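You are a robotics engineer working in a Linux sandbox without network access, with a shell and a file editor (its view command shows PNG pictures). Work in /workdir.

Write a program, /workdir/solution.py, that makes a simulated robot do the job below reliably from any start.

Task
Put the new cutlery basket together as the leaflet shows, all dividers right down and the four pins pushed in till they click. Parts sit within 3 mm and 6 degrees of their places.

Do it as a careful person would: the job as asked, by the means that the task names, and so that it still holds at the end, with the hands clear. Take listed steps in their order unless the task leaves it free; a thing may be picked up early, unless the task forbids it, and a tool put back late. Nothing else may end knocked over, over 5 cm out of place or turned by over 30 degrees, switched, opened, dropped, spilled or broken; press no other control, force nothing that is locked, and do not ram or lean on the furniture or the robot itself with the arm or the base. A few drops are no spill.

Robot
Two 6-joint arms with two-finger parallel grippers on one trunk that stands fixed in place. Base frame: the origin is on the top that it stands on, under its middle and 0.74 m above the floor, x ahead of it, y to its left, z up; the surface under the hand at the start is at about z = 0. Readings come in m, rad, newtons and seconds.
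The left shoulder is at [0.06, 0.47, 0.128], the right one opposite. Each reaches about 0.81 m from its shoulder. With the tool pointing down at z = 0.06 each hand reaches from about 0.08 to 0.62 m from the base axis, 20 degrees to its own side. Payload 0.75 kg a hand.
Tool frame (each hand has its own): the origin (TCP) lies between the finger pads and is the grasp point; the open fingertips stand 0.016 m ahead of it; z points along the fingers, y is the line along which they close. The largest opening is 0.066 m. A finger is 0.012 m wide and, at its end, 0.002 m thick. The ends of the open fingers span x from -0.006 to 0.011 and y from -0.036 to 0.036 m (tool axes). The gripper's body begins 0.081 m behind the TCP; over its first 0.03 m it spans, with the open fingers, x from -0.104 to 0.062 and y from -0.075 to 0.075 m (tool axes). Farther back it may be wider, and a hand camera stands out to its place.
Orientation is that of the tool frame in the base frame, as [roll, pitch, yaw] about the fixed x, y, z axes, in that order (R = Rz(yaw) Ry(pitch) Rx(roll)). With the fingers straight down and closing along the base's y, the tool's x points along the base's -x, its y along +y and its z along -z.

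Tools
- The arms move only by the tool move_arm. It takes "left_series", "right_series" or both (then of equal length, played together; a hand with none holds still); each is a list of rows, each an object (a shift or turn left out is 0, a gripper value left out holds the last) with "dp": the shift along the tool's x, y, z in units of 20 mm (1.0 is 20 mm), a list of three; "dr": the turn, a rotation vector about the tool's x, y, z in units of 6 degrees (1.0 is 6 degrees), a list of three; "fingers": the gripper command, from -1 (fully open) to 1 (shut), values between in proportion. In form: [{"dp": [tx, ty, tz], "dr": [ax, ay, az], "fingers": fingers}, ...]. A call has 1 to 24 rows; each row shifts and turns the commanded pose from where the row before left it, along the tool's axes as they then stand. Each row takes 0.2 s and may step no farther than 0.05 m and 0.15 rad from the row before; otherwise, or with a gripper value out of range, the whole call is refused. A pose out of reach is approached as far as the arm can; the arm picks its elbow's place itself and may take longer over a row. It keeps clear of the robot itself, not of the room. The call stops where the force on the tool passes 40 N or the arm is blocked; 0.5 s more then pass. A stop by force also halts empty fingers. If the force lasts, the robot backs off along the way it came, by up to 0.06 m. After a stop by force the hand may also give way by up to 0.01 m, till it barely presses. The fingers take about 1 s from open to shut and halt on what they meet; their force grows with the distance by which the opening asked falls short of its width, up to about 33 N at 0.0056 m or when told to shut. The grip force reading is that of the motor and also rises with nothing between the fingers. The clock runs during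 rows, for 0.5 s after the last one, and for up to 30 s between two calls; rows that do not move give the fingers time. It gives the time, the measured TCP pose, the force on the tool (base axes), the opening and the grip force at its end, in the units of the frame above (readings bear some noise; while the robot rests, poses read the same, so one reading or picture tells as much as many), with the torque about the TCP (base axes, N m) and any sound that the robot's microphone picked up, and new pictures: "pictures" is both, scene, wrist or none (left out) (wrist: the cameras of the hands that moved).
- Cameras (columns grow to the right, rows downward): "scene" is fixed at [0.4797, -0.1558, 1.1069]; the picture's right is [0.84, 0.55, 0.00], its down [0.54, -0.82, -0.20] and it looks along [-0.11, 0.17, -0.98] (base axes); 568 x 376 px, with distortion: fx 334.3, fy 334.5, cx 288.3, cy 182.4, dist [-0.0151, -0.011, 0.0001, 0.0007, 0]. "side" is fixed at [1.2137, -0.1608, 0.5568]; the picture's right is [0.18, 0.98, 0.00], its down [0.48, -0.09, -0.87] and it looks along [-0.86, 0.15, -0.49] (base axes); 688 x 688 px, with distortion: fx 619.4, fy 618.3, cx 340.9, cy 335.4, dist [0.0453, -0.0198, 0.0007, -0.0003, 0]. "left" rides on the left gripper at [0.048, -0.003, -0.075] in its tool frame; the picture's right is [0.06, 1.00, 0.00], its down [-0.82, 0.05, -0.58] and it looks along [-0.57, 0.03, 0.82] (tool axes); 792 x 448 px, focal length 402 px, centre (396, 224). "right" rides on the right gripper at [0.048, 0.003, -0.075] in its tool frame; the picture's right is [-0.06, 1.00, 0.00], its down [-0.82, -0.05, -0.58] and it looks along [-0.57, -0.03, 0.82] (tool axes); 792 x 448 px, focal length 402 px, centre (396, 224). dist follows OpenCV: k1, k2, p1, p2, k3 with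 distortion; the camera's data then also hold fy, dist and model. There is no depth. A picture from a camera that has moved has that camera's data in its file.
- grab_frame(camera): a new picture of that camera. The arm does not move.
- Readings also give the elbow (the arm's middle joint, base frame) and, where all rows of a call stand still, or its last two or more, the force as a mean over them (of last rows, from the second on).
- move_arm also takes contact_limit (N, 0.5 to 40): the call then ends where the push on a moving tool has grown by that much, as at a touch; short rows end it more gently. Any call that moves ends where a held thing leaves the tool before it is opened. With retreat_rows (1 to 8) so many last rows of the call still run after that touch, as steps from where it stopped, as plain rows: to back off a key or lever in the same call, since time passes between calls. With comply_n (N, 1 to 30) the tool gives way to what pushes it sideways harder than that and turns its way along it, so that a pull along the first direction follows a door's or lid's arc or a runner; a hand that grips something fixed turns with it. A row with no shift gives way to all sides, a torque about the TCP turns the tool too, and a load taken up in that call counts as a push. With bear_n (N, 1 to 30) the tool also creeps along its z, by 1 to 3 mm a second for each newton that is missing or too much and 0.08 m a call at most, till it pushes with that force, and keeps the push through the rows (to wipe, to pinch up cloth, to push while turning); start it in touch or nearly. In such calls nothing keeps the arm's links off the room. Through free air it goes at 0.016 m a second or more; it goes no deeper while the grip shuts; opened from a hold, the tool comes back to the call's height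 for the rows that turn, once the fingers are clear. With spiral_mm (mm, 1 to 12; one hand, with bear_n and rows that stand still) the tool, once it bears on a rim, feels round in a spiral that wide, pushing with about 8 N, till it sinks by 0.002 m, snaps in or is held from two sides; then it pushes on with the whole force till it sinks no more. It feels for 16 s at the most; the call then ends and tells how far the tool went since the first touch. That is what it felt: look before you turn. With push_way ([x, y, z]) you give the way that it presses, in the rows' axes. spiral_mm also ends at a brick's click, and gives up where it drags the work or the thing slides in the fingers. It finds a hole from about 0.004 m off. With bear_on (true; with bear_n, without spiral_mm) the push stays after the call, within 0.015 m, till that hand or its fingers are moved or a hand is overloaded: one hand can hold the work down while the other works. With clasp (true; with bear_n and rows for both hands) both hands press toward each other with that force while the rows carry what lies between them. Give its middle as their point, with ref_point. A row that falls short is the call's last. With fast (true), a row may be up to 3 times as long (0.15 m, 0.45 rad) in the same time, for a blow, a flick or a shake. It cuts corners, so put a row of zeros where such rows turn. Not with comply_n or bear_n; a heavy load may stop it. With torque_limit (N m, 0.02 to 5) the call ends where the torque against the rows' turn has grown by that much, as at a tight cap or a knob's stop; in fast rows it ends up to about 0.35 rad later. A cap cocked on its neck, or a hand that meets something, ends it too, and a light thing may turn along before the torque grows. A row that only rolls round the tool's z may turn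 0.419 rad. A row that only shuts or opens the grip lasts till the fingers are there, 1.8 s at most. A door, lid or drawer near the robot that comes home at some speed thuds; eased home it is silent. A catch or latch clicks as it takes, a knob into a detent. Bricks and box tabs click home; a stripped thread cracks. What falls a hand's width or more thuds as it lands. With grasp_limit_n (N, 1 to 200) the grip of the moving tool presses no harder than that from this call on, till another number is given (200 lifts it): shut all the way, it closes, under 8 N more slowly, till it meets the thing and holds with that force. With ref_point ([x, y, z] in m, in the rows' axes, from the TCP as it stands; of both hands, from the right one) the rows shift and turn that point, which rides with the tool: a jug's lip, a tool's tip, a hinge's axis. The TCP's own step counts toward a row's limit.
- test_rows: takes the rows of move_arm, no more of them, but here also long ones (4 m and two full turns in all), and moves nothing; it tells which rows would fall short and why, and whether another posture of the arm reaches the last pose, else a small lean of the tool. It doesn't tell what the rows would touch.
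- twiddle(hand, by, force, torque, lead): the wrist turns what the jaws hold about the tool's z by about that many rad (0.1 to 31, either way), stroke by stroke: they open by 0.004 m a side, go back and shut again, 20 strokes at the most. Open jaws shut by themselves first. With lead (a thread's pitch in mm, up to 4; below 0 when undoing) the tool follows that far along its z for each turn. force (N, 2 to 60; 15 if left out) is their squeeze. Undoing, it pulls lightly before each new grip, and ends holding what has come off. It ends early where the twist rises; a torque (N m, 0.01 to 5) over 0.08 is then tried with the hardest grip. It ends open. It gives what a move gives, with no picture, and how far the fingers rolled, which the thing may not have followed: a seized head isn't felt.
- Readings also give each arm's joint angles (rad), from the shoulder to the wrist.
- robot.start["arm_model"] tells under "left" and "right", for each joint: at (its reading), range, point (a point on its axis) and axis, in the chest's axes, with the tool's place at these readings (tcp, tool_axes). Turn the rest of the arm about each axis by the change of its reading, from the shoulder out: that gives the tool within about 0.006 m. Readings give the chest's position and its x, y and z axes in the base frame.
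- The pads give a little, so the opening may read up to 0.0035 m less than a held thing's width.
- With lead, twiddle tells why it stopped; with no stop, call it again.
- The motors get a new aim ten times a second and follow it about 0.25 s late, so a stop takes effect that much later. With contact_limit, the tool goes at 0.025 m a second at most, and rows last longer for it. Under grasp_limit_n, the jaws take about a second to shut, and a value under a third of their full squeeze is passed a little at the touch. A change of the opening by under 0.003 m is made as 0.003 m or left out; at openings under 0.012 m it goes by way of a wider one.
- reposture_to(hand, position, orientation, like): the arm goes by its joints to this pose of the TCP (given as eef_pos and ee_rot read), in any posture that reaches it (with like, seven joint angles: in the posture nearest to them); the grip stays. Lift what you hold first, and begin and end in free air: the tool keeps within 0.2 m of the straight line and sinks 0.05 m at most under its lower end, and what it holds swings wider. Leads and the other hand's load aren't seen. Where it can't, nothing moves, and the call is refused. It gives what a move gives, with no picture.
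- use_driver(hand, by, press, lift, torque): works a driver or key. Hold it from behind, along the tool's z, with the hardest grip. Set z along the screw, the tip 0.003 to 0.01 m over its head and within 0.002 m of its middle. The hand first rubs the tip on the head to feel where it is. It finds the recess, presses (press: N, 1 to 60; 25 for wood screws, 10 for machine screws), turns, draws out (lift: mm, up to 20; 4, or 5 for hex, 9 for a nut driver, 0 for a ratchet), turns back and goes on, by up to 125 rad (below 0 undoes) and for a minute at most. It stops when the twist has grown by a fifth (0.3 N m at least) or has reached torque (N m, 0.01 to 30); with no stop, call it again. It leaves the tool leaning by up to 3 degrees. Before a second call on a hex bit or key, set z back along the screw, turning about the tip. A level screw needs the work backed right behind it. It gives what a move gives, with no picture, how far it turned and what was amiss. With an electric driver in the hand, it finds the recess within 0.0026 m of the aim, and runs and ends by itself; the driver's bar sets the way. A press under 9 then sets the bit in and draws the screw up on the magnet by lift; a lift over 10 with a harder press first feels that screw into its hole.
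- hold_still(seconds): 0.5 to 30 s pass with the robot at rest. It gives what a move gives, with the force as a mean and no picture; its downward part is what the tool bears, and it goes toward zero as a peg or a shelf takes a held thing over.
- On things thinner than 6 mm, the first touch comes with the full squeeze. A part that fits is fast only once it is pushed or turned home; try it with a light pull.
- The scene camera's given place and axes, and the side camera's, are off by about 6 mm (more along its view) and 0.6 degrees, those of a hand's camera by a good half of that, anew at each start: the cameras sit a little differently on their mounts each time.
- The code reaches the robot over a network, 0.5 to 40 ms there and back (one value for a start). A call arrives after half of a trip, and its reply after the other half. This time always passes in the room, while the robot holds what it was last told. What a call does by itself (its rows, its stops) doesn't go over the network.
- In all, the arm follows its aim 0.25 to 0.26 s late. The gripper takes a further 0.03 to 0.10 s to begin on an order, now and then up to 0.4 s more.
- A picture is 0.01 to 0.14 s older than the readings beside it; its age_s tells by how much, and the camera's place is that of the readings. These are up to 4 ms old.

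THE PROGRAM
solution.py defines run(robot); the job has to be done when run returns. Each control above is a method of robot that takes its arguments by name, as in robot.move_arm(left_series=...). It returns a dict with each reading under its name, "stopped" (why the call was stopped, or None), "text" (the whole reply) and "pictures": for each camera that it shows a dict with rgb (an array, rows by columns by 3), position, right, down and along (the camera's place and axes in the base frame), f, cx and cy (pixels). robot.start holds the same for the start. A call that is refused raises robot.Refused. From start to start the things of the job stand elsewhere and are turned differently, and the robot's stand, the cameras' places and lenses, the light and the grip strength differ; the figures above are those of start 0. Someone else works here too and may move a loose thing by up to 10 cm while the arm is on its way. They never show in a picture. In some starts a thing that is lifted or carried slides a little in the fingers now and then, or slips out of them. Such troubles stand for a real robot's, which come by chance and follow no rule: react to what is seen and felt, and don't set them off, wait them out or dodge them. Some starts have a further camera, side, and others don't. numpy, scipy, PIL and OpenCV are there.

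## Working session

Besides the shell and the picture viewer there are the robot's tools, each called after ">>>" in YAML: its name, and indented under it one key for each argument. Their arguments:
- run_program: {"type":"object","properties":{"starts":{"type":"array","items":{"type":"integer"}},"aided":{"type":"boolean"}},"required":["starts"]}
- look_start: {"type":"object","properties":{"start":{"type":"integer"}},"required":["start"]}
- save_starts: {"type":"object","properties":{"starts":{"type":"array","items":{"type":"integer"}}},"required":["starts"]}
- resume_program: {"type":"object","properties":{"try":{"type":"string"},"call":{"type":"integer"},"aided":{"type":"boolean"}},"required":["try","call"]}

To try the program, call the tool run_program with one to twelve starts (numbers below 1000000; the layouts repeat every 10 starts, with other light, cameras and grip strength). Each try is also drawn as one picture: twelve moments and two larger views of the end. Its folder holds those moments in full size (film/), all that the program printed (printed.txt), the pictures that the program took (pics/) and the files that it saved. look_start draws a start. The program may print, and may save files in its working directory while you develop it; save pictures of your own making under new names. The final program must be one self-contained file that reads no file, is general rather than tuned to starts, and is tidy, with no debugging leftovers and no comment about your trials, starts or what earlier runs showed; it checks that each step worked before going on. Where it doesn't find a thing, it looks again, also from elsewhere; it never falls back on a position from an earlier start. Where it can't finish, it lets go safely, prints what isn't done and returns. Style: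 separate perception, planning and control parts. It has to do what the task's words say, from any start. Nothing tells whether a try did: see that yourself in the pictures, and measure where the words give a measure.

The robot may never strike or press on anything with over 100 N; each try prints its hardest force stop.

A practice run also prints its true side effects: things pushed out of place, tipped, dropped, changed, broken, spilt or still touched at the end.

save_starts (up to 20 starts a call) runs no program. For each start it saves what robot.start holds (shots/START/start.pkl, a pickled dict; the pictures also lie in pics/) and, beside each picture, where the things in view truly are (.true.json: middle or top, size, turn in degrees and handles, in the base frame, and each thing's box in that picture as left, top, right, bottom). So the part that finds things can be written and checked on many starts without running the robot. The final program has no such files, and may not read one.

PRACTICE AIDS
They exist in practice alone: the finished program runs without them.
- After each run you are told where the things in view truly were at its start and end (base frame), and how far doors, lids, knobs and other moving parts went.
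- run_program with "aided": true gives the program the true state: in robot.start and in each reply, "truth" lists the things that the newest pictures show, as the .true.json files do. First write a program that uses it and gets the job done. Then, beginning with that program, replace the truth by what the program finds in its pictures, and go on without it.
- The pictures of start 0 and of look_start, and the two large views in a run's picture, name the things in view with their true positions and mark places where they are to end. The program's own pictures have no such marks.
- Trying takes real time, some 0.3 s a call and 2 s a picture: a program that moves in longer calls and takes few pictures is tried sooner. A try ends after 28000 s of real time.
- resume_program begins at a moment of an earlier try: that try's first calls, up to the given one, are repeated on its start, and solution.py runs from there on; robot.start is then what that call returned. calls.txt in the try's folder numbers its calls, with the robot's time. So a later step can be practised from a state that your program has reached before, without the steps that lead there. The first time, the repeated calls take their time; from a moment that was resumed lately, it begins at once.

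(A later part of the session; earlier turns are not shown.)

```bash
cd /workdir; cat dev/src/00_head.py dev/src/05_dev.py dev/src/10_models.py dev/src/20_belief.py
```

```text
"""Puts the cutlery basket together: long dividers, short dividers, corner posts, rim, locking pins.

Lengths are in mm and angles in rad; poses are 4 x 4 matrices in the robot's base frame.
The file has five parts: models, perception, planning, control and the job itself.
"""
import collections
import contextlib
import functools
import itertools

import cv2
import numpy as np
from scipy.spatial import cKDTree
from scipy.spatial.distance import cdist
from scipy.spatial.transform import Rotation

HANDS = ("left", "right")
OTHER = {"left": "right", "right": "left"}
DEG = np.pi / 180
X, Y, Z = np.eye(3)


class Trouble(Exception):
    """A step could not be done."""


class Brushed(Trouble):
    """An arm's links have touched something."""


class Cramped(Trouble):
    """No arm has room for a step."""


def rot(turn):
    return cv2.Rodrigues(np.asarray(turn, float))[0]


def pose(shift=(0, 0, 0), turn=(0, 0, 0)):
    """A pose from a shift and a rotation vector or matrix."""
    out = np.eye(4)
    out[:3, :3] = turn if np.ndim(turn) == 2 else rot(turn)
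    out[:3, 3] = shift
    return out


def log(frame):
    """The shift and the rotation vector of a pose."""
    return np.r_[frame[:3, 3], Rotation.from_matrix(frame[:3, :3]).as_rotvec()]


def inv(frame):
    return pose(-frame[:3, 3] @ frame[:3, :3], frame[:3, :3].T)


def carry(frame, points):
    return np.asarray(points, float) @ frame[:3, :3].T + frame[:3, 3]


def raised(frame, height):
    return pose(height * Z) @ frame


def adjoint(frame):
    """Maps a small motion (shift, turn) in a frame's own axes to its parent's."""
    out = np.zeros((6, 6))
    out[:3, :3] = out[3:, 3:] = frame[:3, :3]
    out[:3, 3:] = np.cross(frame[:3, 3], frame[:3, :3].T).T
    return out


def spread(shift, turn):
    """Standard deviations along (mm) and about (degrees) three axes."""
    return np.r_[np.broadcast_to(shift, 3), np.broadcast_to(turn, 3) * DEG]


def unit(vectors):
    return vectors / (np.linalg.norm(vectors, axis=-1, keepdims=True) + 1e-12)


def ramp(values, zero, one):
    return np.clip((values - zero) / (one - zero), 0, 1)


def heading(vector):
    return np.arctan2(vector[1], vector[0])


def first(row):
    return row[0]
import pickle, os, sys, time, traceback, io
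np.set_printoptions(precision=1, suppress=True, linewidth=200)
BF = pose((350, -46, 12), 135 * DEG * Z)
NOTES, SERVO, LAST, LOG = [], [], {}, []
RESUME = STOP = None
HOOK = {}
T0 = time.time()
def note(*words):
    NOTES.append("%d " % len(LOG) + " ".join(str(w) for w in words))
    if os.environ.get("LOUD"): print(NOTES[-1])
def where(T):
    l = log(inv(BF) @ T)
    return "(%.0f,%.0f,%.0f|%.0f)" % (l[0], l[1], l[2] + 12, l[5] / DEG)
def seen(job, views, part, found):
    note("   see", "".join(v.hand[0] for v in views), part.shape.name[:2], [round(float(s), 2) for s in found[part]], " ".join(p.shape.name[:2] + "".join(str(min(9, int(s * 10))) for s in f) for p, f in found.items() if f and p is not part))
    if "seen" in HOOK: HOOK["seen"](job, views, part, found)
class Logged:
    def __init__(self, robot):
        self._r, self.start, self.Refused = robot, robot.start, robot.Refused
    def __getattr__(self, name):
        def call(**kw):
            r = getattr(self._r, name)(**kw)
            s = dict(r)
            if r.get("pictures"): s["pictures"] = {c: {k: v for k, v in p.items() if k != "rgb"} for c, p in r["pictures"].items()}
            LOG.append((name, kw, s)); LAST.update(s)
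            ex = [l for l in r.get("text", "").split("\n") if l and not l.startswith(("t:", "left_", "right_", "chest", "left joints", "right joints", "hardest press", "stops so far"))]
            if ex and name != "grab_frame": note("!!", ex)
            return r
        return call
def dumps(job):
    G = globals()
    names = {id(v): k for k, v in G.items() if isinstance(v, Shape) or (isinstance(v, type) and v.__module__ == Part.__module__)}
    names.update({id(h): "STEPS[%d]" % k for k, h in enumerate(STEPS)}); names[id(job.scout.robot)] = "robot"
    class P(pickle.Pickler):
        def persistent_id(self, o): return names.get(id(o))
    f = io.BytesIO(); P(f).dump(job); return f.getvalue()
def loads(data, robot):
    class U(pickle.Unpickler):
        def persistent_load(self, n): return robot if n == "robot" else eval(n, globals())
    return U(io.BytesIO(data)).load()
CHECK = {}
class Stop(BaseException): pass
def checkpoint(job, handling):
    n = len(LOG) + (RESUME[1] if RESUME else 0)
    if n in CHECK: return
    CHECK[n] = (len(LOG), dumps(job)); note("CHECKPOINT", n, "%.0fs" % (time.time() - T0))
    if STOP and STOP(job, handling): raise Stop()
def dev_run(robot):
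    robot = Logged(robot)
    start = dict(robot.start); job = None
    try:
        if isinstance(RESUME, list):
            def miss(r):
                d = pickle.load(open("/workdir/runs/%s/log.pkl" % r[0], "rb")); s = d["log"][d["check"][r[1]][0] - 1][2]
                return sum(np.linalg.norm(np.subtract(s[h + "_eef_pos"], start[h + "_eef_pos"])) for h in HANDS) + abs(s["t"] - start["t"]) / 1e3
            globals()["RESUME"] = min(RESUME, key=miss)
        if RESUME:
            job = loads(pickle.load(open("/workdir/runs/%s/log.pkl" % RESUME[0], "rb"))["check"][RESUME[1]][1], robot)
            if not hasattr(job.belief, "leaflet"):
                job.belief.leaflet, job.belief.empty_holders, job.planner.misses = job.planner.leaflet, job.planner.empty_holders, collections.Counter()
                for p in job.belief.parts: p.is_astray, p.grip = False, None if p.hold is None else HANDLING[p.shape.name].grips[0]._replace(hold=p.hold)
        else:
            job = Job(robot)
        job.work()
    except Stop:
        note("stop")
    except BaseException:
        note(traceback.format_exc()[-1200:])
    if not os.environ.get("REPLAY"):
        pickle.dump(dict(start=start, log=LOG, servo=SERVO, check=CHECK, resume=RESUME), open("log.pkl", "wb"))
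        open("notes.txt", "w").write("\n".join(NOTES) + "\n")
        print(NOTES[-1][-600:], "\n%d calls %d pictures %.0f s" % (len(LOG), sum(n == "grab_frame" for n, _, _ in LOG), time.time() - T0))
    return job
# ======================================================================================
# Models: the parts of the kit and the robot's arms
# ======================================================================================

def box(x, y, z):
    """A solid from three (low, high) spans: middle, half sizes and a flag for round."""
    spans = np.array([x, y, z], float)
    return np.r_[spans.mean(1), np.ptp(spans, axis=1) / 2, 0]


def cylinder(x, y, radius, z):
    return np.array([x, y, np.mean(z), radius, radius, np.ptp(z) / 2, 1])


def distances(local, solids):
    """Signed distances of points (solid, point, xyz), each in its solid's own frame."""
    half, is_round = solids[:, None, 3:6], solids[:, None, 6] > 0
    over = np.abs(local) - half
    over[..., 0] = np.where(is_round, np.hypot(local[..., 0], local[..., 1]) - half[..., 0], over[..., 0])
    over[..., 1] = np.where(is_round, -1e3, over[..., 1])
    return np.linalg.norm(np.maximum(over, 0), axis=-1) + np.minimum(over.max(-1), 0)


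class Shape:
    """A rigid thing made of boxes and upright cylinders, with sample points along its edges."""

    def __init__(self, name, colour, solids, spacing, bore=0):
        self.name, self.colour, self.solids = name, colour, np.array(solids)
        self.half = (np.abs(self.solids[:, :3]) + self.solids[:, 3:6]).max(0)
        self.is_round = bool(self.solids[:, 6].all())
        samples = np.concatenate([self._edge_samples(solid, spacing) for solid in self.solids])
        for face in (2, 3):
            samples = samples[self.gaps(samples[:, 0] + 0.3 * samples[:, face]) > 0.1]
        if bore:
            mouths = self._edge_samples(cylinder(0, 0, bore, (-self.half[2], self.half[2])), spacing)
            samples = np.concatenate([samples, mouths[mouths[:, 2, 2] != 0] * np.array([1, 1, 1, -1])[:, None]])
        self.points, self.tangents, self.face_a, self.face_b = samples.transpose(1, 0, 2)

    def gaps(self, points):
        return distances(points - self.solids[:, None, :3], self.solids).min(0)

    def skin(self):
        """Points spread evenly over the open surface, in random order, and the normals there."""
        points = np.random.default_rng(0).uniform(-self.half - 1, self.half + 1, (200000, 3))
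        points = points[np.abs(self.gaps(points) - 0.25) < 0.2][:2000]
        normals = unit(np.transpose([self.gaps(points + 0.01 * axis) - self.gaps(points) for axis in (X, Y, Z)]))
        is_open = self.gaps(points + 6 * normals) > 2
        return (points - 0.25 * normals)[is_open], normals[is_open]

    @staticmethod
    def _edge_samples(solid, spacing):
        """Rows of point, tangent and the normals of the two faces that meet there."""
        if solid[6]:
            angles = np.arange(40) * np.pi / 20
            corners = np.c_[np.cos(angles), np.sin(angles), 0 * angles] * solid[3] * 1.001
        else:
            corners = np.array([[1, 1, 0], [-1, 1, 0], [-1, -1, 0], [1, -1, 0]]) * solid[3:6]
        sides = np.roll(corners, -1, axis=0) - corners
        normals = unit(np.cross(sides, Z))
        up = solid[5] * Z
        rows = []
        for k, corner in enumerate(corners + solid[:3]):
            for start, span, face_a, face_b in ((corner + up, sides[k], Z, normals[k]),
                                                (corner - up, sides[k], -Z, normals[k]),
                                                (corner - up, 2 * up, normals[k - 1], normals[k])):
                count = max(1, round(np.linalg.norm(span) / (spacing if face_a[2] else min(spacing, 2.5))))
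                rows += [(start + span * (i + 0.5) / count, unit(span), face_a, face_b) for i in range(count)]
        return np.array(rows)


def divider(name, colour, half_length, cuts, cut_side):
    """A plate 4 mm thick and 50 mm high with half-height cuts in its upper (1) or lower (-1) edge."""
    ends = [-half_length, *[cut + side for cut in cuts for side in (-2.5, 2.5)], half_length]
    teeth = [box(ends[i:i + 2], (-2, 2), (0, 25 * cut_side)) for i in range(0, len(ends), 2)]
    return Shape(name, colour, [box((-half_length, half_length), (-2, 2), (0, -25 * cut_side)), *teeth], 2.5)


def frame_solids(thickness, radius, z, lift=0):
    """Four straight sides joined by four round corners, as the basket and its rim have."""
    x, y, t = *CORNERS[0], thickness / 2
    return ([box((-x, x), (s * y - t, s * y + t), (z[0] + lift, z[1])) for s in (-1, 1)]
            + [box((s * x - t, s * x + t), (-y, y), (z[0] + lift, z[1])) for s in (-1, 1)]
            + [cylinder(*corner, radius, z) for corner in CORNERS])


# The basket's own frame lies under its middle, with x along its long sides.
CORNERS = np.array([(135, 105), (-135, 105), (-135, -105), (135, -105)], float)
LONG_SLOTS, SHORT_SLOTS = (-51.5, 0, 51.5), (-66.5, 0, 66.5)
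BOARD_TOP, FLOOR_TOP, WALL_TOP = 12, 5, 60
HOLE_PITCH = np.array([11.9, 11.85])
FLOOR_HOLES = np.array([(*(HOLE_PITCH * (i, j + 0.5)), FLOOR_TOP) for i in range(-10, 11) for j in range(-8, 8)])

BASKET = Shape("basket", "grey", frame_solids(4, 13.4, (0, WALL_TOP))
               + [box((-135, 135), (-105, 105), (0, FLOOR_TOP))], 4)
LONG = divider("long divider", "blue", 132, SHORT_SLOTS, 1)
SHORT = divider("short divider", "yellow", 102, LONG_SLOTS, -1)
DIVIDERS = LONG, SHORT
POST = Shape("post", "white", [cylinder(0, 0, 9, (-25, 25))], 1.5, bore=4.6)
RIM = Shape("rim", "green", frame_solids(6, 13.5, (-10, 10), 2), 5)
PIN = Shape("pin", "red", [cylinder(0, 0, 8.4, (42.3, 44)), cylinder(0, 0, 10, (32, 42.3)),
                           cylinder(0, 0, 3.8, (-44, 32))], 1.5)

# Things to keep clear of. The leaflet leans back from its lower edge, which lies along its x.
LEAFLET = Shape("leaflet", "grey", [box((-210, 210), (-2, 2), (0, 305))], 100)
LEAFLET_LEAN = pose(turn=-29.5 * DEG * X)
TRUNK = Shape("trunk", "grey", [cylinder(0, 0, 24, (0, 1000)), cylinder(0, 0, 50, (0, 110))], 1000)
CLIPS = Shape("clips", "wood", [box((x - 8, x + 8), (y - 3, y + 3), (-25, -9)) for x in (-80, 80) for y in (-6, 6)], 100)
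HOLDERS = {LONG: CLIPS, SHORT: CLIPS, POST: Shape("peg", "wood", [cylinder(0, 0, 5, (-25, -9))], 100),
           PIN: Shape("block", "wood", [cylinder(0, 0, 21, (-44, -12))], 100)}
END_FOR_END = pose(turn=np.pi * X)


class Linkage:
    """The six joints of one arm: waist, shoulder, elbow, forearm roll, wrist pitch, wrist roll."""
    JOINTS = [0, 1, 3, 4, 5, 6]
    CRANK, UPPER, FORE, HAND = 59.6, 300, 300, 199.8

    def __init__(self, start, hand):
        model = start["arm_model"][hand]
        self.sense = np.sign(model["axis"][0][2])
        self.shoulder = 1000 * (np.array(start["chest position"]) + model["point"][1])
        self.limits = np.array(model["range"])[self.JOINTS]
        self.axes = [self.sense * Z, Y, Y, self.sense * Z, Y, self.sense * Z]
        self.links = np.array([0 * Z, (self.CRANK, 0, self.UPPER), 0 * Z, self.FORE * Z, 0 * Z, self.HAND * Z])

    def forward(self, q):
        """The tool's pose, and a point and the axis of each joint."""
        turn, place, points, axes = np.eye(3), self.shoulder, [], []
        for angle, axis, link in zip(q, self.axes, self.links):
            points.append(place)
            axes.append(turn @ axis)
            turn = turn @ rot(angle * axis)
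            place = place + turn @ link
        return pose(place, turn), np.array(points), np.array(axes)

    def jacobian(self, q, about):
        """How each joint shifts and turns a point that rides with the tool."""
        _, points, axes = self.forward(q)
        return np.vstack([np.cross(axes, about - points).T, axes.T])

    def inverse(self, tool):
        """The joint angles for a pose of the tool, elbow up, or None if it is out of reach."""
        wrist = tool[:3, 3] - self.HAND * tool[:3, 2] - self.shoulder
        upper, crank = np.hypot(self.CRANK, self.UPPER), np.arctan2(self.CRANK, self.UPPER)
        cosine = (wrist @ wrist - upper ** 2 - self.FORE ** 2) / (2 * upper * self.FORE)
        if abs(cosine) >= 1:
            return None
        bend, waist = np.arccos(cosine), heading(wrist)
        shoulder = (np.arctan2(np.hypot(*wrist[:2]), wrist[2]) - crank
                    - np.arctan2(self.FORE * np.sin(bend), upper + self.FORE * cosine))
        rest = (rot(waist * Z) @ rot((shoulder + bend + crank) * Y)).T @ tool[:3, :3]
        roll, pitch, spin = heading(rest[:2, 2]), np.arccos(np.clip(rest[2, 2], -1, 1)), heading(rest[2] * (-1, 1, 0))
        return np.array([waist * self.sense, shoulder, bend + crank, roll * self.sense, pitch, spin * self.sense])

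    def extension(self, q):
        """How far the wrist stands out from the waist's axis."""
        return self.UPPER * np.sin(q[1]) + self.CRANK * np.cos(q[1]) + self.FORE * np.sin(q[1] + q[2])

    def weight_torques(self, q):
        """The torque (N m) that the arm's own weight puts on each joint."""
        tool, points, axes = self.forward(q)
        torques = np.zeros(6)
        for middle, mass, joints in (((points[1] + points[2]) / 2, 0.8, 2), ((points[2] + points[4]) / 2, 0.7, 3),
                                     (0.6 * points[4] + 0.4 * tool[:3, 3], 0.9, 6)):
            lever = (middle - points[:joints]) / 1000
            torques[:joints] += 9.81 * mass * (lever[:, 0] * axes[:joints, 1] - lever[:, 1] * axes[:joints, 0])
        return torques


FINGERTIP, FINGER_WIDTH = 16, 12


def block(x, y, z):
    return np.array(list(itertools.product(x, y, z)), float)


def finger_hulls(gap):
    """Corner points of the convex pieces of both fingers, in the tool's frame."""
    blade = np.vstack([block((-4.5, 6), (-0.3, 2), [17.5]), block((-20, 26), (-0.3, 43), [-81])])
    root = block((-25, 31), (5, 50), (-81, -51))
    return [(piece + Y * gap / 2) * (1, side, 1) for side in (-1, 1) for piece in (blade, root)]


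GRIPPER_HULLS = [block((-30, 30), (-78, 78), (-78, -125)), block((-104, 62), (-28, 28), (-72, -135))]
# ======================================================================================
# Perception: what the cameras show, and a filter that holds where everything is
# ======================================================================================

class Part:
    """One thing of the kit. Its parent is None (it stands by itself), a hand or the basket."""

    def __init__(self, shape, parent=None):
        self.shape, self.parent = shape, parent
        self.is_checked = False  # the last look found it where it is believed to be
        self.is_astray = False  # it has fallen, and may lie anyhow
        self.grip = None  # how it is meant to be held, while it is
        self.has_clicked, self.presses = False, 0


class Belief:
    """A Kalman filter over the poses of the parts and the errors of both arms and their cameras."""
    PLAY = np.array([1.5, 1.5, 1.5, 2.5, 2.0, 2.5]) * 1e-3

    def __init__(self, start):
        self.links = {hand: Linkage(start, hand) for hand in HANDS}
        self.values, self.slots, self.cov = {}, {}, np.zeros((0, 0))
        self.parts, self.q, self.gap, self.mount = [], {}, {}, {}
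        self.leaflet, self.empty_holders = None, []
        for hand in HANDS:
            self._add((hand, "offset"), np.zeros(6), [0.015, 0.025, 0.025, 0.06, 0.06, 0.06])
            self._add((hand, "give"), np.zeros(6), [0.003] * 6)
            self._add((hand, "lash"), np.zeros(6), [0.005] * 6)
            self._add((hand, "play"), np.zeros(6), self.PLAY)
            self._add((hand, "eye"), np.eye(4), [2.5] * 3 + [0.006] * 3)
            self.mount[hand] = inv(read_tool(start, hand)) @ read_camera(start["pictures"][hand])
        self.read(start)

    def _add(self, key, value, sigma):
        size = len(self.cov)
        self.values[key], self.slots[key] = value, slice(size, size + 6)
        self.cov = np.pad(self.cov, (0, 6))
        self.cov[size:, size:] = np.diag(np.square(sigma))

    def add_part(self, shape, frame, sigma, parent=None):
        part = Part(shape, parent)
        self._add(part, frame, sigma)
        self.parts.append(part)
        return part

    def remove_part(self, part):
        self.parts.remove(part)
        del self.values[part]
        kept = np.delete(np.arange(len(self.cov)), self.slots.pop(part))
        self.cov = self.cov[np.ix_(kept, kept)]
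        self.slots = {key: slice(6 * k, 6 * k + 6) for k, key in enumerate(self.slots)}

    def read(self, reply):
        """Takes over new readings. The play of a joint that has moved is unknown again."""
        for hand in HANDS:
            q = self.links[hand].inverse(read_tool(reply, hand))
            if q is None:
                q = np.array(reply[hand + "_joint angles"])[Linkage.JOINTS]
            travel = np.maximum(np.abs(q - self.q.get(hand, q)) - 0.0008, 0)
            keep, slot = np.exp(-travel / 0.02), self.slots[hand, "play"]
            self.values[hand, "play"] = self.values[hand, "play"] * keep
            self.cov[slot] *= keep[:, None]
            self.cov[:, slot] *= keep
            self.cov[slot, slot] += np.diag(self.PLAY ** 2 * (1 - keep ** 2) + 0.0002 ** 2 * (travel.max() > 0))
            slot = self.slots[hand, "offset"]
            self.cov[slot, slot] += np.diag(0.001 ** 2 * travel)
            self.q[hand], self.gap[hand] = q, 1000 * reply[hand + "_finger_gap"]

    def joint_errors(self, hand, q):
        """How far the joints truly stand from a reading, and how that depends on the filter's state."""
        load = self.links[hand].weight_torques(q)
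        factors = {"offset": np.ones(6), "give": load, "lash": np.tanh(load / 0.1), "play": np.ones(6)}
        return sum(self.values[hand, name] * factor for name, factor in factors.items()), factors

    def angles(self, hand):
        return self.q[hand] + self.joint_errors(hand, self.q[hand])[0]

    def of_shape(self, shape):
        return [part for part in self.parts if part.shape is shape]

    def corners(self, part, frame=None, margin=0):
        """The corners of a box round a part, where it is or at a given pose."""
        spans = [(-half, half) for half in part.shape.half + margin]
        return carry(self.pose(part) if frame is None else frame, block(*spans))

    def is_upright(self, part):
        return self.pose(part)[2, 2] > np.cos(30 * DEG)

    def held(self, hand):
        return next((part for part in self.parts if part.parent == hand), None)

    def eye(self, hand):
        return self.pose((hand, "eye"))[:3, 3]

    def holders(self, parts):
        """The clips, pegs and blocks in which some parts stand, each with its pose."""
        return [(Part(HOLDERS[part.shape]), self.pose(part)) for part in parts
                if part.shape in HOLDERS and part.parent is None and not part.is_astray]

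    def solids(self, leave_out=(), with_holders=True):
        """All that is known to be in the room, but for some parts."""
        placed = [(Part(TRUNK), np.eye(4))] + [(part, self.pose(part)) for part in self.parts if part not in leave_out]
        if self.leaflet is not None:
            placed.append((Part(LEAFLET), self.leaflet))
        return Solids(placed + (self.empty_holders + self.holders(self.parts) if with_holders else []))

    def axes(self, part):
        """The axes in which a part is apt to move, in its own frame: those of the hand that holds it, else level ones."""
        frame = self.pose(part)
        level = pose(frame[:3, 3], heading(frame[:, 0]) * Z)
        return inv(frame) @ (self.pose(part.parent) if part.parent in HANDS else level)

    def locate(self, what):
        """The pose of a part, a hand's tool or a (hand, "eye"), and its derivative by the state."""
        slope = np.zeros((6, len(self.cov)))
        if what is None:
            return np.eye(4), slope
        if what in HANDS:
            errors, factors = self.joint_errors(what, self.q[what])
            twists = self.links[what].jacobian(self.q[what] + errors, np.zeros(3))
            for name, factor in factors.items():
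                slope[:, self.slots[what, name]] = twists * factor
            return self.links[what].forward(self.q[what] + errors)[0], slope
        if isinstance(what, Part):
            frame, slope = self.locate(what.parent)
        else:
            frame, slope = self.locate(what[0])
            frame = frame @ self.mount[what[0]]
        frame = frame @ self.values[what]
        slope[:, self.slots[what]] += adjoint(frame)
        return frame, slope

    def pose(self, what):
        return self.locate(what)[0]

    def relative(self, what, reference):
        """The pose of one thing in the frame of another, and its derivative in its own axes."""
        (frame, slope), (base, base_slope) = self.locate(what), self.locate(reference)
        return inv(base) @ frame, adjoint(inv(frame)) @ (slope - base_slope)

    def doubt(self, what, reference):
        slope = self.relative(what, reference)[1]
        return slope @ self.cov @ slope.T

    def shifted(self, values, change):
        return {key: value @ pose(*change[self.slots[key]].reshape(2, 3)) if value.ndim == 2
                else value + change[self.slots[key]] for key, value in values.items()}

    def update(self, what, reference, measure, rounds):
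        """Iterated update from evidence on a relative pose; tells whether the evidence was taken.

        measure(round, pose, prior mean, prior covariance) gives the information matrix and vector
        on a small motion of that pose, or None to leave everything as it was.
        """
        prior, change = self.values, np.zeros(len(self.cov))
        for number in range(rounds):
            frame, slope = self.relative(what, reference)
            cross = self.cov @ slope.T
            evidence = measure(number, frame, -slope @ change, slope @ cross)
            if evidence is None:
                self.values = prior
                return False
            matrix, vector = evidence
            gain = cross @ np.linalg.inv(np.eye(6) + matrix @ slope @ cross)
            change = gain @ (vector + matrix @ slope @ change)
            self.values = self.shifted(prior, change)
        self.cov = self.cov - gain @ matrix @ cross.T
        self.cov = (self.cov + self.cov.T) / 2
        return True

    def constrain(self, what, reference, frame, sigma):
        """Takes as evidence that a relative pose is as given, within sigma along and about its own axes."""
        matrix = np.diag(1 / np.square(sigma))
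        self.update(what, reference, lambda _, now, *prior: (matrix, matrix @ log(inv(now) @ frame)), 2)

    def loosen(self, part, sigma):
        """Allows that a part has shifted and turned by about sigma."""
        slopes = adjoint(self.axes(part)) * sigma
        self.cov[self.slots[part], self.slots[part]] += slopes @ slopes.T

    def loosen_joints(self, hand):
        """Allows that an arm's joints are farther off than usual, for as long as they stand still."""
        slot = self.slots[hand, "play"]
        self.cov[slot, slot] += np.diag(np.square(8 * self.PLAY))

    def square(self, part):
        """Takes as evidence that a held part lies flat against both finger pads, if it is held like that."""
        if not part.grip.by_edges:
            self.constrain(part.parent, part, part.grip.hold, spread((1e3, 0.4, 1e3), (0.5, 1e3, 0.4)))

    def save(self):
        return dict(self.values), self.cov.copy()

    def restore(self, state):
        self.values, self.cov = dict(state[0]), state[1].copy()

    def attach(self, part, parent):
        """From now on the part moves with this parent."""
        self.values[part], slope = self.relative(part, parent)
        part.parent = parent
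        self.cov[self.slots[part]] = slope @ self.cov
        self.cov[:, self.slots[part]] = self.cov @ slope.T

    def displace(self, part, motion):
        """Moves a part by a known motion in its own frame."""
        slot, slope = self.slots[part], adjoint(inv(motion))
        self.values[part] = self.values[part] @ motion
        self.cov[slot] = slope @ self.cov[slot]
        self.cov[:, slot] = self.cov[:, slot] @ slope.T

    def reset(self, part, parent, frame, sigma):
        """Forgets where a part was and puts it near a pose in its parent's frame."""
        self.values[part], part.parent = frame, parent
        self.cov[self.slots[part]] = self.cov[:, self.slots[part]] = 0
        self.loosen(part, sigma)


def read_tool(reply, hand):
    turn = Rotation.from_euler("xyz", reply[hand + "_ee_rot"]).as_matrix()
    return pose(1000 * np.array(reply[hand + "_eef_pos"]), turn)


def read_camera(picture):
    axes = np.array([picture["right"], picture["down"], picture["along"]]).T
    return pose(1000 * np.array(picture["position"]), Rotation.from_matrix(axes).as_matrix())


class Solids:
    """The solids of some parts at given poses, for casting rays and measuring distances."""

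    def __init__(self, placed):
        self.owners = [part for part, _ in placed]
        self.solids = np.concatenate([part.shape.solids for part, _ in placed])
        self.owner = np.concatenate([[k] * len(part.shape.solids) for k, part in enumerate(self.owners)])
        self.turns = np.array([frame[:3, :3] for _, frame in placed])[self.owner]
        self.middles = np.concatenate([carry(frame, part.shape.solids[:, :3]) for part, frame in placed])

    def distances(self, points):
        return distances((points - self.middles[:, None]) @ self.turns, self.solids)

    def cast(self, origin, rays):
        """How far each ray goes (in its own lengths) and the number of the part that it meets, or -1."""
        start = (origin - self.middles[:, None]) @ self.turns
        way = rays @ self.turns + 1e-9
        half, is_round = self.solids[:, None, 3:6], self.solids[:, 6] > 0
        enter, leave = (-np.sign(way) * half - start) / way, (np.sign(way) * half - start) / way
        flat_start, flat_way = start[is_round, :, :2], way[is_round, :, :2]
        square = (flat_way ** 2).sum(-1)
        nearest = -(flat_start * flat_way).sum(-1) / square
        chord = nearest ** 2 - ((flat_start ** 2).sum(-1) - half[is_round, :, 0] ** 2) / square
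        chord = np.sign(chord) * np.sqrt(np.abs(chord))
        enter[is_round, :, 0], leave[is_round, :, 0] = nearest - chord, nearest + chord
        enter, leave = enter.max(-1), leave.min(-1)
        enter[(enter > leave) | (enter < 0)] = np.inf
        length = enter.min(0)
        return length, np.where(np.isfinite(length), self.owner[enter.argmin(0)], -1)
```

```bash
cd /workdir; ps aux | grep gather | head; cat dev/src/22_view.py dev/src/24_tracker.py
```

```text
agent     7123  0.0  0.0   4320  2656 ?        S    03:29   0:00 grep gather
TINTS = {"blue": (-1, 0, 1), "yellow": (-1.2, 2.2, -1), "green": (-0.6, 1.2, -0.6), "red": (1, -1.6, 0.6)}


def tint(rgb, colour):
    """How strongly white-balanced pixels lean to a colour; wood and grey give about 0, the kit's parts over 0.15."""
    total = rgb.sum(-1) + 25
    if colour in ("grey", "white"):
        return (0.3 - np.ptp(rgb, axis=-1) / total * 1.2) * ramp(total, 90, 150)
    if colour == "red":
        return rgb @ np.float32(TINTS[colour]) / total * (rgb[..., 0] > rgb[..., 2]) - 0.03
    return rgb @ np.float32(TINTS[colour]) / total


def colour_share(rgb, colour):
    """How surely white-balanced pixels have a colour, from 0 to 1."""
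    red, green, blue = np.moveaxis(rgb / (rgb.sum(-1, keepdims=True) + 25), -1, 0)
    if colour == "wood":
        return ramp(red - blue, 0.08, 0.14) * ramp(red - green, 0.28, 0.2) * ramp(red - green, 0, 0.04)
    if colour == "white":
        return ramp(rgb.min(-1) / np.percentile(rgb.min(-1), 99), 0.3, 0.9)
    if colour == "yellow":
        return ramp(tint(rgb, colour), 0.06, 0.12) * (red > green)
    return ramp(tint(rgb, colour), *{"blue": (0.12, 0.22), "green": (0.08, 0.16)}.get(colour, (0.12, 0.2)))


class View:
    """One picture, white-balanced, with its camera's pose and a mask of what the robot's arms hide."""

    def __init__(self, picture, hand=None):
        self.hand, self.frame = hand, read_camera(picture)
        self.focus, self.centre = picture["f"], np.array([picture["cx"], picture["cy"]])
        rgb = np.asarray(picture["rgb"], np.float32)
        if picture.get("dist") is not None:
            lens, plain = ([[self.focus, 0, self.centre[0]], [0, fy, self.centre[1]], [0, 0, 1]]
                           for fy in (picture.get("fy", self.focus), self.focus))
            rgb = cv2.undistort(rgb, np.array(lens), np.array(picture["dist"], float), None, np.array(plain))
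        pixels = rgb[::4, ::4].reshape(-1, 3)
        neutral = pixels[(np.ptp(pixels, axis=1) < 0.25 * pixels.max(1)) & (pixels.max(1) > 45)]
        if len(neutral) > 200:
            rgb = rgb / np.median(neutral / neutral.mean(1, keepdims=True), axis=0)
        self.rgb = cv2.GaussianBlur(rgb.astype(np.float32), (0, 0), 0.6)
        self.free = np.ones(rgb.shape[:2], np.uint8)
        self._spots = None

    def pixels(self, points):
        """Where points in the camera's frame lie in the picture."""
        return points[..., :2] / np.maximum(points[..., 2:], 1) * self.focus + self.centre

    def rays(self, pixels):
        return np.concatenate([(pixels - self.centre) / self.focus, np.ones(pixels.shape[:-1] + (1,))], axis=-1)

    @staticmethod
    def sample(image, pixels):
        pixels = np.clip(pixels, -10, 5000).astype(np.float32)
        if not pixels.size:
            return np.zeros(pixels.shape[:-1] + image.shape[2:])
        if pixels.ndim == 2:
            return View.sample(image, pixels[:, None])[:, 0]
        return cv2.remap(image, pixels[..., 0], pixels[..., 1], cv2.INTER_LINEAR)

    def shows(self, points):
        """Whether points in the camera's frame lie in the picture, clear of the arms."""
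        return (points[..., 2] > 20) & (self.sample(self.free, self.pixels(points)) > 0)

    def hide(self, points):
        """Masks the convex hull of points in the camera's frame."""
        front, behind = points[points[:, 2] >= 8], points[points[:, 2] < 8]
        if len(front) < 3:
            return
        share = (front[:, None, 2:] - 8) / (front[:, None, 2:] - behind[:, 2:])
        cut = (front[:, None] + share * (behind - front[:, None])).reshape(-1, 3)
        hull = cv2.convexHull(np.round(self.pixels(np.vstack([front, cut]))).astype(np.int32))
        cv2.fillConvexPoly(self.free, hull, 0)

    def mask_arms(self, belief):
        to_camera = inv(self.frame)
        self.free[:] = 1
        for hand in HANDS:
            tool = to_camera @ belief.pose(hand)
            for piece in finger_hulls(belief.gap[hand]):
                self.hide(carry(tool, piece))
            if hand != self.hand:
                for piece in GRIPPER_HULLS:
                    self.hide(carry(tool, piece))
                joints = carry(to_camera, belief.links[hand].forward(belief.q[hand])[1])
                cube = block(*[(-35, 35)] * 3)
                for a, b in ((joints[1], joints[2]), (joints[2], joints[4]), (joints[4], carry(tool, -110 * Z))):
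                    self.hide(np.vstack([a + cube, b + cube]))
        self.free = cv2.erode(self.free, np.ones((7, 7), np.uint8), borderValue=0)

    def spots(self):
        """The middles of small dark spots, such as the holes in the basket's floor."""
        if self._spots is None:
            grey = self.rgb.mean(2)
            around = cv2.GaussianBlur(cv2.morphologyEx(grey, cv2.MORPH_CLOSE, np.ones((27, 27), np.uint8)), (0, 0), 2)
            dark = (grey < 0.62 * around) & (around > 30)
            _, _, stats, middles = cv2.connectedComponentsWithStats(dark.astype(np.uint8), connectivity=4)
            width, height, area = stats[:, 2:5].T
            self._spots = middles[(area > 6) & (np.maximum(width, height) < 36) & (area > 0.42 * width * height)]
        return self._spots


CHOICES = 4


class Clues:
    """Measurements along lines in a picture: for each line a few places where its feature may lie.

    slopes: how a small motion of the part shifts the feature along the line (px);
    offsets, weights: the candidate places and their strengths; is_edge: an outline, not a hole.
    """

    def __init__(self, slopes, offsets, weights, is_edge):
        self.slopes, self.offsets, self.weights, self.is_edge = slopes, offsets, weights, is_edge

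    @staticmethod
    def join(*clues):
        return Clues(*(np.concatenate([getattr(c, name) for c in clues])
                       for name in ("slopes", "offsets", "weights", "is_edge")))

    def agreement(self, motion, sigma):
        """For each line and candidate, how well it agrees with one or many motions of the part."""
        misses = self.offsets - (motion @ self.slopes.T)[..., None]
        return self.weights * np.exp(-0.5 * (misses / sigma) ** 2)

    def consensus(self, mean, cov, rng, tries=96):
        """The motion that most lines agree on, and whether it has no close rival.

        Each try walks through lines at random, and each line that it takes narrows its prior.
        """
        usable = np.flatnonzero(self.weights.max(1) > 0.2)
        if len(usable) == 0:
            return mean, True
        motions, covs, each = np.tile(mean, (tries, 1)), np.tile(cov, (tries, 1, 1)), np.arange(tries)
        for _ in range(20):
            line = rng.choice(usable, tries)
            cross = np.einsum("hab,hb->ha", covs, self.slopes[line])
            variance = (cross * self.slopes[line]).sum(1) + 0.5
            misses = self.offsets[line] - (motions * self.slopes[line]).sum(1)[:, None]
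            odds = self.weights[line] * np.exp(-0.5 * misses ** 2 / variance[:, None])
            choice = (odds * rng.random(odds.shape)).argmax(1)
            gain = cross / variance[:, None] * (odds[each, choice] > 0.01)[:, None]
            motions += gain * misses[each, choice][:, None]
            covs -= gain[:, :, None] * cross[:, None]
        surprise = np.einsum("ha,ab,hb->h", motions - mean, np.linalg.pinv(cov, 1e-12), motions - mean)
        score = self.agreement(motions, 1.0).max(2).mean(1) * min(len(self.slopes), 80) - 0.3 * surprise
        best = motions[score.argmax()]
        elsewhere = (np.abs((motions - best) @ self.slopes.T) > 3).mean(1) > 0.4
        return best, not (elsewhere & (score > 0.85 * score.max())).any()

    def evidence(self, motion, mean, cov):
        """Refines a motion; gives the information matrix and vector, and each line's agreement."""
        lines = np.arange(len(self.slopes))
        for sigma in (1.5, 1.1, 0.8, 0.8):
            agreement = self.agreement(motion, sigma)
            choice = agreement.argmax(1)
            weight, offset = agreement[lines, choice], self.offsets[lines, choice]
            for group, noise, most in ((self.is_edge, 0.5, 30), (~self.is_edge, 0.3, 40)):
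                weight[group] /= noise ** 2 * max(1, weight[group].sum() / most)
            slopes = np.c_[self.slopes, self.is_edge]
            matrix, vector = slopes.T @ (slopes * weight[:, None]), slopes.T @ (weight * offset)
            # All outlines of a part may lie a little too far in or out together.
            common = matrix[:6, 6] / (matrix[6, 6] + 1 / 0.4 ** 2)
            matrix, vector = matrix[:6, :6] - np.outer(common, matrix[6, :6]), vector[:6] - common * vector[6]
            motion = mean + cov @ np.linalg.solve(np.eye(6) + matrix @ cov, vector - matrix @ mean)
        return matrix, vector, self.agreement(motion, 1.2).max(1)


def line_slopes(view, frame, points, normals):
    """How far a small motion of a part shifts its points along lines in the picture."""
    seen = carry(frame, points)
    push = np.c_[normals, -(normals * seen[:, :2]).sum(1) / seen[:, 2]] * (view.focus / seen[:, 2:]) @ frame[:3, :3]
    return np.c_[push, np.cross(points, push)]


def outline(view, part, frame, scene):
    """The edge points of a part that should show: points, pixels, outward directions, and which are creases.

    frame is the part's pose in the camera's frame, scene all solids in that frame. A crease is an
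    edge of a top face that is seen against the part's own colour.
    """
    shape = part.shape
    to_eye = unit(inv(frame)[:3, 3] - shape.points)
    facing_a, facing_b = (to_eye * shape.face_a).sum(1), (to_eye * shape.face_b).sum(1)
    on_top = (shape.face_a[:, 2] * shape.points[:, 2] > shape.half[2] - 0.5) & (facing_a > 0.2) & (shape is not PIN)
    chosen = (facing_a * facing_b < 0) | on_top
    if shape is BASKET:
        chosen &= shape.points[:, 2] > WALL_TOP / 2
    if shape is PIN and part.parent is None and (view.frame @ frame)[2, 2] > 0.8:
        chosen &= shape.points[:, 2] > -8  # the rest stands in its holder
    if shape in DIVIDERS and isinstance(part.parent, Part):
        chosen &= np.abs(shape.points[:, 0]) < shape.half[0] - 7  # the ends stand in the guides
    chosen &= view.shows(carry(frame, shape.points))
    points, on_top = shape.points[chosen], on_top[chosen]
    if not len(points):
        return points, np.zeros((0, 2)), np.zeros((0, 2)), on_top
    outward = shape.face_b[chosen] + shape.face_a[chosen] * ~on_top[:, None]
    seen = carry(frame, points)
    pixels = view.pixels(seen)
    along = view.pixels(carry(frame, points + shape.tangents[chosen])) - pixels
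    normals = unit(along[:, ::-1] * (1, -1))
    across = ((view.pixels(carry(frame, points + outward)) - pixels) * normals).sum(1)
    normals *= np.sign(across)[:, None]
    probes = view.rays(np.vstack([pixels + step * normals for step in (-2.5, 0.5, 3)]))
    (_, depth_edge, depth_out), (owner_in, _, owner_out) = (found.reshape(3, -1) for found in scene.cast(np.zeros(3), probes))
    own = scene.owners.index(part)
    crease = np.array([other.shape.colour for other in scene.owners] + [""])[owner_out] == shape.colour
    good = (owner_in == own) & (np.linalg.norm(along, axis=1) > 0.35 * view.focus / seen[:, 2])
    good &= (depth_edge > seen[:, 2] - 2) & ((depth_out > seen[:, 2] - 1.5) | (on_top & (owner_out == own)))
    good &= ~crease | (on_top & (np.abs(across) > 0.7))
    return points[good], pixels[good], normals[good], crease[good]


def edge_clues(view, part, frame, scene, cov):
    """Looks for a part's edges on either side of where they are expected."""
    points, pixels, normals, crease = outline(view, part, frame, scene)
    if not len(points):
        return Clues(np.zeros((0, 6)), np.zeros((0, CHOICES)), np.zeros((0, CHOICES)), np.zeros(0, bool))
    slopes = line_slopes(view, frame, points, normals)
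    reach = np.minimum(3 + 3 * np.sqrt(np.einsum("na,ab,nb->n", slopes, cov, slopes)), 60)
    steps = np.arange(-np.ceil(reach.max()) - 3, np.ceil(reach.max()) + 3.1, 0.5)
    path = pixels[:, None] + steps[:, None] * normals[:, None]
    profile, free = view.sample(view.rgb, path), view.sample(view.free, path)
    change = np.linalg.norm(profile[:, 7:-3] - profile[:, 3:-7], axis=2)
    before, peak, after = change[:, :-2], change[:, 1:-1], change[:, 2:]
    inner, outer, steps = profile[:, 2:-10], profile[:, 10:-2], steps[6:-6]
    inside, outside = (tint(side, part.shape.colour) for side in (inner, outer))
    brighter = ramp(inner.sum(2) / (outer.sum(2) + 1), 1, 1.1)
    stands_out = ramp(inside - outside, 0.01, 0.06)
    if part.shape.colour == "white":
        weights = ramp(inside, 0.08, 0.16)
    elif part.shape.colour == "grey":
        weights = ramp(inside, 0.08, 0.16) * np.maximum(np.maximum(stands_out, brighter), 0.4)
    else:
        weights = ramp(inside, 0, 0.06) * np.where(crease[:, None], brighter, np.maximum(stands_out, 0.5 * brighter))
    weights *= ramp(peak / (inner.sum(2) + 30), 0.012, 0.05) * (peak >= 0.6 * cv2.dilate(peak, np.ones((1, 9), np.uint8)))
    weights *= (peak >= before) & (peak > after) & (np.abs(steps) < reach[:, None]) & (free[:, 6:-6] > 0)
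    offsets = steps + 0.25 * np.clip((before - after) / (before - 2 * peak + after - 1e-6), -2, 2)
    best = np.argsort(-weights * np.sqrt(peak), axis=1)[:, :CHOICES]
    return Clues(slopes, np.take_along_axis(offsets, best, 1), np.take_along_axis(weights, best, 1),
                 np.ones(len(points), bool))


def open_holes(view, frame, scene):
    """The holes of the basket's floor that should show whole, and large enough to be found."""
    seen = carry(frame, FLOOR_HOLES)
    size = (view.focus * 5 / np.maximum(seen[:, 2], 1)) ** 2 * np.abs(unit(seen) @ frame[:3, 2])
    holes = FLOOR_HOLES[view.shows(seen) & (size > 14)]
    if not len(holes):
        return holes
    corners = carry(frame, holes[:, None] + 3.5 * np.array([X + Y, X - Y, Y - X, -X - Y]))
    clear = scene.cast(np.zeros(3), corners.reshape(-1, 3))[0].reshape(-1, 4) > 0.995
    return holes[(clear & view.shows(corners)).all(1)]


def hole_clues(view, frame, scene):
    """Pairs the holes in the basket's floor with the nearest dark spots."""
    holes, spots = open_holes(view, frame, scene), view.spots()
    if len(spots) < CHOICES or not len(holes):
        holes, offsets = holes[:0], np.zeros((0, CHOICES, 2))
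    else:
        pixels = view.pixels(carry(frame, holes))
        offsets = spots[cKDTree(spots).query(pixels, CHOICES)[1]] - pixels[:, None]
    weights = np.linalg.norm(offsets, axis=2)
    weights = ramp(weights, 2 * weights[:, :1] + 6, weights[:, :1] + 2)
    return Clues.join(*(Clues(line_slopes(view, frame, holes, np.tile(normal, (len(holes), 1))), offsets @ normal,
                              weights, np.zeros(len(holes), bool)) for normal in np.eye(2)))


def hole_pattern(view, frame):
    """Grows the grid of floor holes from a seed; gives their pixels and places, true up to whole pitches."""
    spots = view.spots()
    if len(spots) < 30:
        return None
    eye = inv(frame)
    rays = view.rays(spots) @ eye[:3, :3].T
    cells = (eye[:3, 3] + rays * (FLOOR_TOP - eye[2, 3]) / rays[:, 2:])[:, :2] / HOLE_PITCH
    tree = cKDTree(cells)
    neighbours = sum(tree.query(cells + step)[0] < 0.3 for step in itertools.product((-1, 0, 1), repeat=2))
    best = None
    for seed in np.argsort(-neighbours + 0.01 * np.linalg.norm(cells, axis=1))[:6]:
        grid = cells - cells[seed]
        for radius, slack in ((1.5, 0.3), (2.5, 0.3), (4, 0.15), (6, 0.15), (9, 0.15), (14, 0.15), (22, 0.1), (22, 0.08)):
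            whole = np.round(grid)
            member = (np.linalg.norm(grid - whole, axis=1) < slack) & (np.abs(whole).max(1) < radius)
            mapping = cv2.findHomography(spots[member], whole[member])[0] if member.sum() >= 6 else None
            if mapping is None:
                break
            grid = cv2.perspectiveTransform(spots[None], mapping)[0]
        else:
            if member.sum() >= 30 and (best is None or member.sum() > len(best[0])):
                places = (whole[member] + np.round(cells[seed] - (0, 0.5)) + (0, 0.5)) * HOLE_PITCH
                best = spots[member], np.c_[places, np.full(len(places), FLOOR_TOP)]
    return best
class Tracker:
    """Fits the known parts into the hand cameras' pictures and feeds the result to the filter."""
    SEEN, SURE = 0.5, 0.7  # the share of its expected features that shows a known part, and a new one

    def __init__(self, belief):
        self.belief = belief
        self.rng = np.random.default_rng(0)

    def scene(self, view):
        to_camera = inv(self.belief.pose((view.hand, "eye")))
        return Solids([(part, to_camera @ self.belief.pose(part)) for part in self.belief.parts])

    @staticmethod
    def clues(view, part, frame, scene, cov):
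        edges = edge_clues(view, part, frame, scene, cov)
        return Clues.join(edges, hole_clues(view, frame, scene)) if part.shape is BASKET else edges

    def refresh(self, view):
        view.frame = self.belief.pose((view.hand, "eye"))
        view.mask_arms(self.belief)

    def fit(self, view, part, start=None):
        """Updates the filter from one part in one picture, if need be from a given pose in the camera's frame.

        Gives the share of the expected features that were found, or None if the picture cannot tell.
        """
        found = [None]

        def measure(number, frame, mean, cov):
            if start is not None and number < 3:
                matrix = np.diag([1e2] * 3 + [1e6] * 3)
                return matrix, matrix @ log(inv(frame) @ start)
            wide = number == 0
            if view.shows(carry(frame, part.shape.points[::3])).sum() < 4:
                return None
            clues = self.clues(view, part, frame, self.scene(view), cov if wide else 0 * cov)
            if len(clues.slopes) < (12 if part.parent == view.hand else 18):
                return None
            motion, is_clear = clues.consensus(mean, cov, self.rng) if wide else (np.zeros(6), True)
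            matrix, vector, agreement = clues.evidence(motion, mean, cov)
            if agreement.mean() > 0.4 and not is_clear:
                return None
            found[0] = agreement.mean()
            return (matrix, vector) if found[0] > (0.2 if wide else self.SEEN) else None

        taken = self.belief.update(part, (view.hand, "eye"), measure, 3 if start is None else 5)
        return found[0] if taken or (found[0] or 0) <= 0.2 else min(found[0], self.SEEN)

    def refit(self, view, part, sigma):
        """Tries whether a part has moved by about sigma; gives its share if it is surely found, else changes nothing."""
        state = self.belief.save()
        self.belief.loosen(part, sigma)
        before = self.belief.pose(part)  # DEV
        share = self.fit(view, part)
        if (share or 0) > self.SURE:
            note("   refit", part.shape.name, log(inv(before) @ self.belief.pose(part)) / spread(1, 1))  # DEV
            return share
        self.belief.restore(state)
        return None

    def seek(self, views, part, sigma, shares):
        """Looks for a part within about sigma, which may be far; gives better shares or else the given ones.

        A part of a telling colour is sought by its silhouette first, and a fallen divider also the other way up.
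        """
        latest = {view.hand: view for view in views}.values()
        if part.shape.colour not in TINTS:
            if max(shares, default=0) > self.SEEN:
                return shares
            return [self.refit(view, part, np.minimum(sigma, spread(12, 6))) or 0 for view in latest]
        before = self.belief.pose(part)  # DEV
        frame = Silhouettes(views, part.shape, self.belief.solids([part])).search(
            self.belief.pose(part), self.belief.axes(part), sigma, self.rng)
        state = self.belief.save()
        options = [(np.mean(shares or [0]) + 0.1, shares, state)]
        for trial in [frame, frame @ END_FOR_END][:1 + (part.is_astray and part.shape in DIVIDERS)]:
            self.belief.reset(part, part.parent, inv(self.belief.pose(part.parent)) @ trial, np.minimum(sigma, spread(4, 3)))
            found = [share for view in latest if (share := self.fit(view, part)) is not None]
            note("   seek", part.shape.name, log(inv(before) @ self.belief.pose(part)) / spread(1, 1), np.array(shares) * 10, np.array(found) * 10)  # DEV
            if max(found, default=0) > self.SEEN:
                options.append((np.mean(found), found, self.belief.save()))
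            self.belief.restore(state)
        _, shares, state = max(options, key=first)
        self.belief.restore(state)
        return shares

    def fit_all(self, view, basket):
        """Fits the basket, then the best known parts first; gives their shares and the mean for those not held."""
        def doubt(part):
            return part is not basket, np.trace(self.belief.doubt(part, (view.hand, "eye"))[:3, :3])

        shares = {part: self.fit(view, part) for part in sorted(self.belief.parts, key=doubt)}
        shares = {part: share for part, share in shares.items() if share is not None}
        landmarks = [share for part, share in shares.items() if part.parent not in HANDS]
        return shares, np.mean(landmarks) if len(landmarks) > 1 else 1

    def track(self, views, basket):
        """Gives each part's shares of found features. Where most parts seem to have moved, the camera is doubted."""
        found = {part: [] for part in self.belief.parts}
        for view in views:
            self.refresh(view)
            before = self.belief.save()
            shares, support = self.fit_all(view, basket)
            if support < self.SEEN:
                after = self.belief.save()
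                self.belief.restore(before)
                self.belief.loosen_joints(view.hand)
                others, support = self.fit_all(view, basket)
                note("   camera doubted", view.hand, round(support, 2))  # DEV
                if support > self.SURE:
                    shares = others
                else:
                    self.belief.restore(after)
            for part, share in shares.items():
                if share <= self.SEEN and part.parent is None:
                    share = self.refit(view, part, spread((5, 5, 0.3), (0.2, 0.2, 1.5))) or share
                    part.is_checked &= share > 0.3
                found[part].append(share)
                part.is_checked |= share > self.SURE
            self.refresh(view)
        LAST["found"] = found  # DEV
        return found

    def lock_on(self, view, basket):
        """Finds the basket in a picture whose camera is known only roughly; tells whether that is certain."""
        self.refresh(view)
        frame = self.belief.relative(basket, (view.hand, "eye"))[0]
        pattern = hole_pattern(view, frame)
        if pattern is None:
            return False
        pixels, places = pattern
        for _ in range(6):
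            slopes = np.vstack([line_slopes(view, frame, places, np.tile(normal, (len(places), 1)))
                                for normal in np.eye(2)])
            misses = (pixels - view.pixels(carry(frame, places))).T.ravel()
            frame = frame @ pose(*np.linalg.lstsq(slopes, misses, rcond=None)[0].reshape(2, 3))
        ranking = []
        for step in itertools.product(range(-5, 6), repeat=2):
            shift = np.r_[step * HOLE_PITCH, 0]
            strays = (np.abs(places - shift)[:, :2] > CORNERS[0] - 2).any(1).sum()
            if strays < 0.05 * len(places):
                trial = frame @ pose(shift)
                clues = self.clues(view, basket, trial, Solids([(basket, trial)]), np.zeros((6, 6)))
                agreement = clues.agreement(np.zeros(6), 1.2).max(1)
                score = (agreement[clues.is_edge] - 0.4).sum() + (agreement[~clues.is_edge] - 0.7).sum() - strays
                ranking.append((score, trial))
        ranking.sort(key=first, reverse=True)
        note("lock", [round(entry[0]) for entry in ranking[:3]])  # DEV
        if not ranking or ranking[0][0] < 25 + max([0] + [score for score, _ in ranking[1:]]):
            return False
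        basket.is_checked = (self.fit(view, basket, ranking[0][1]) or 0) > self.SEEN
        return basket.is_checked
```

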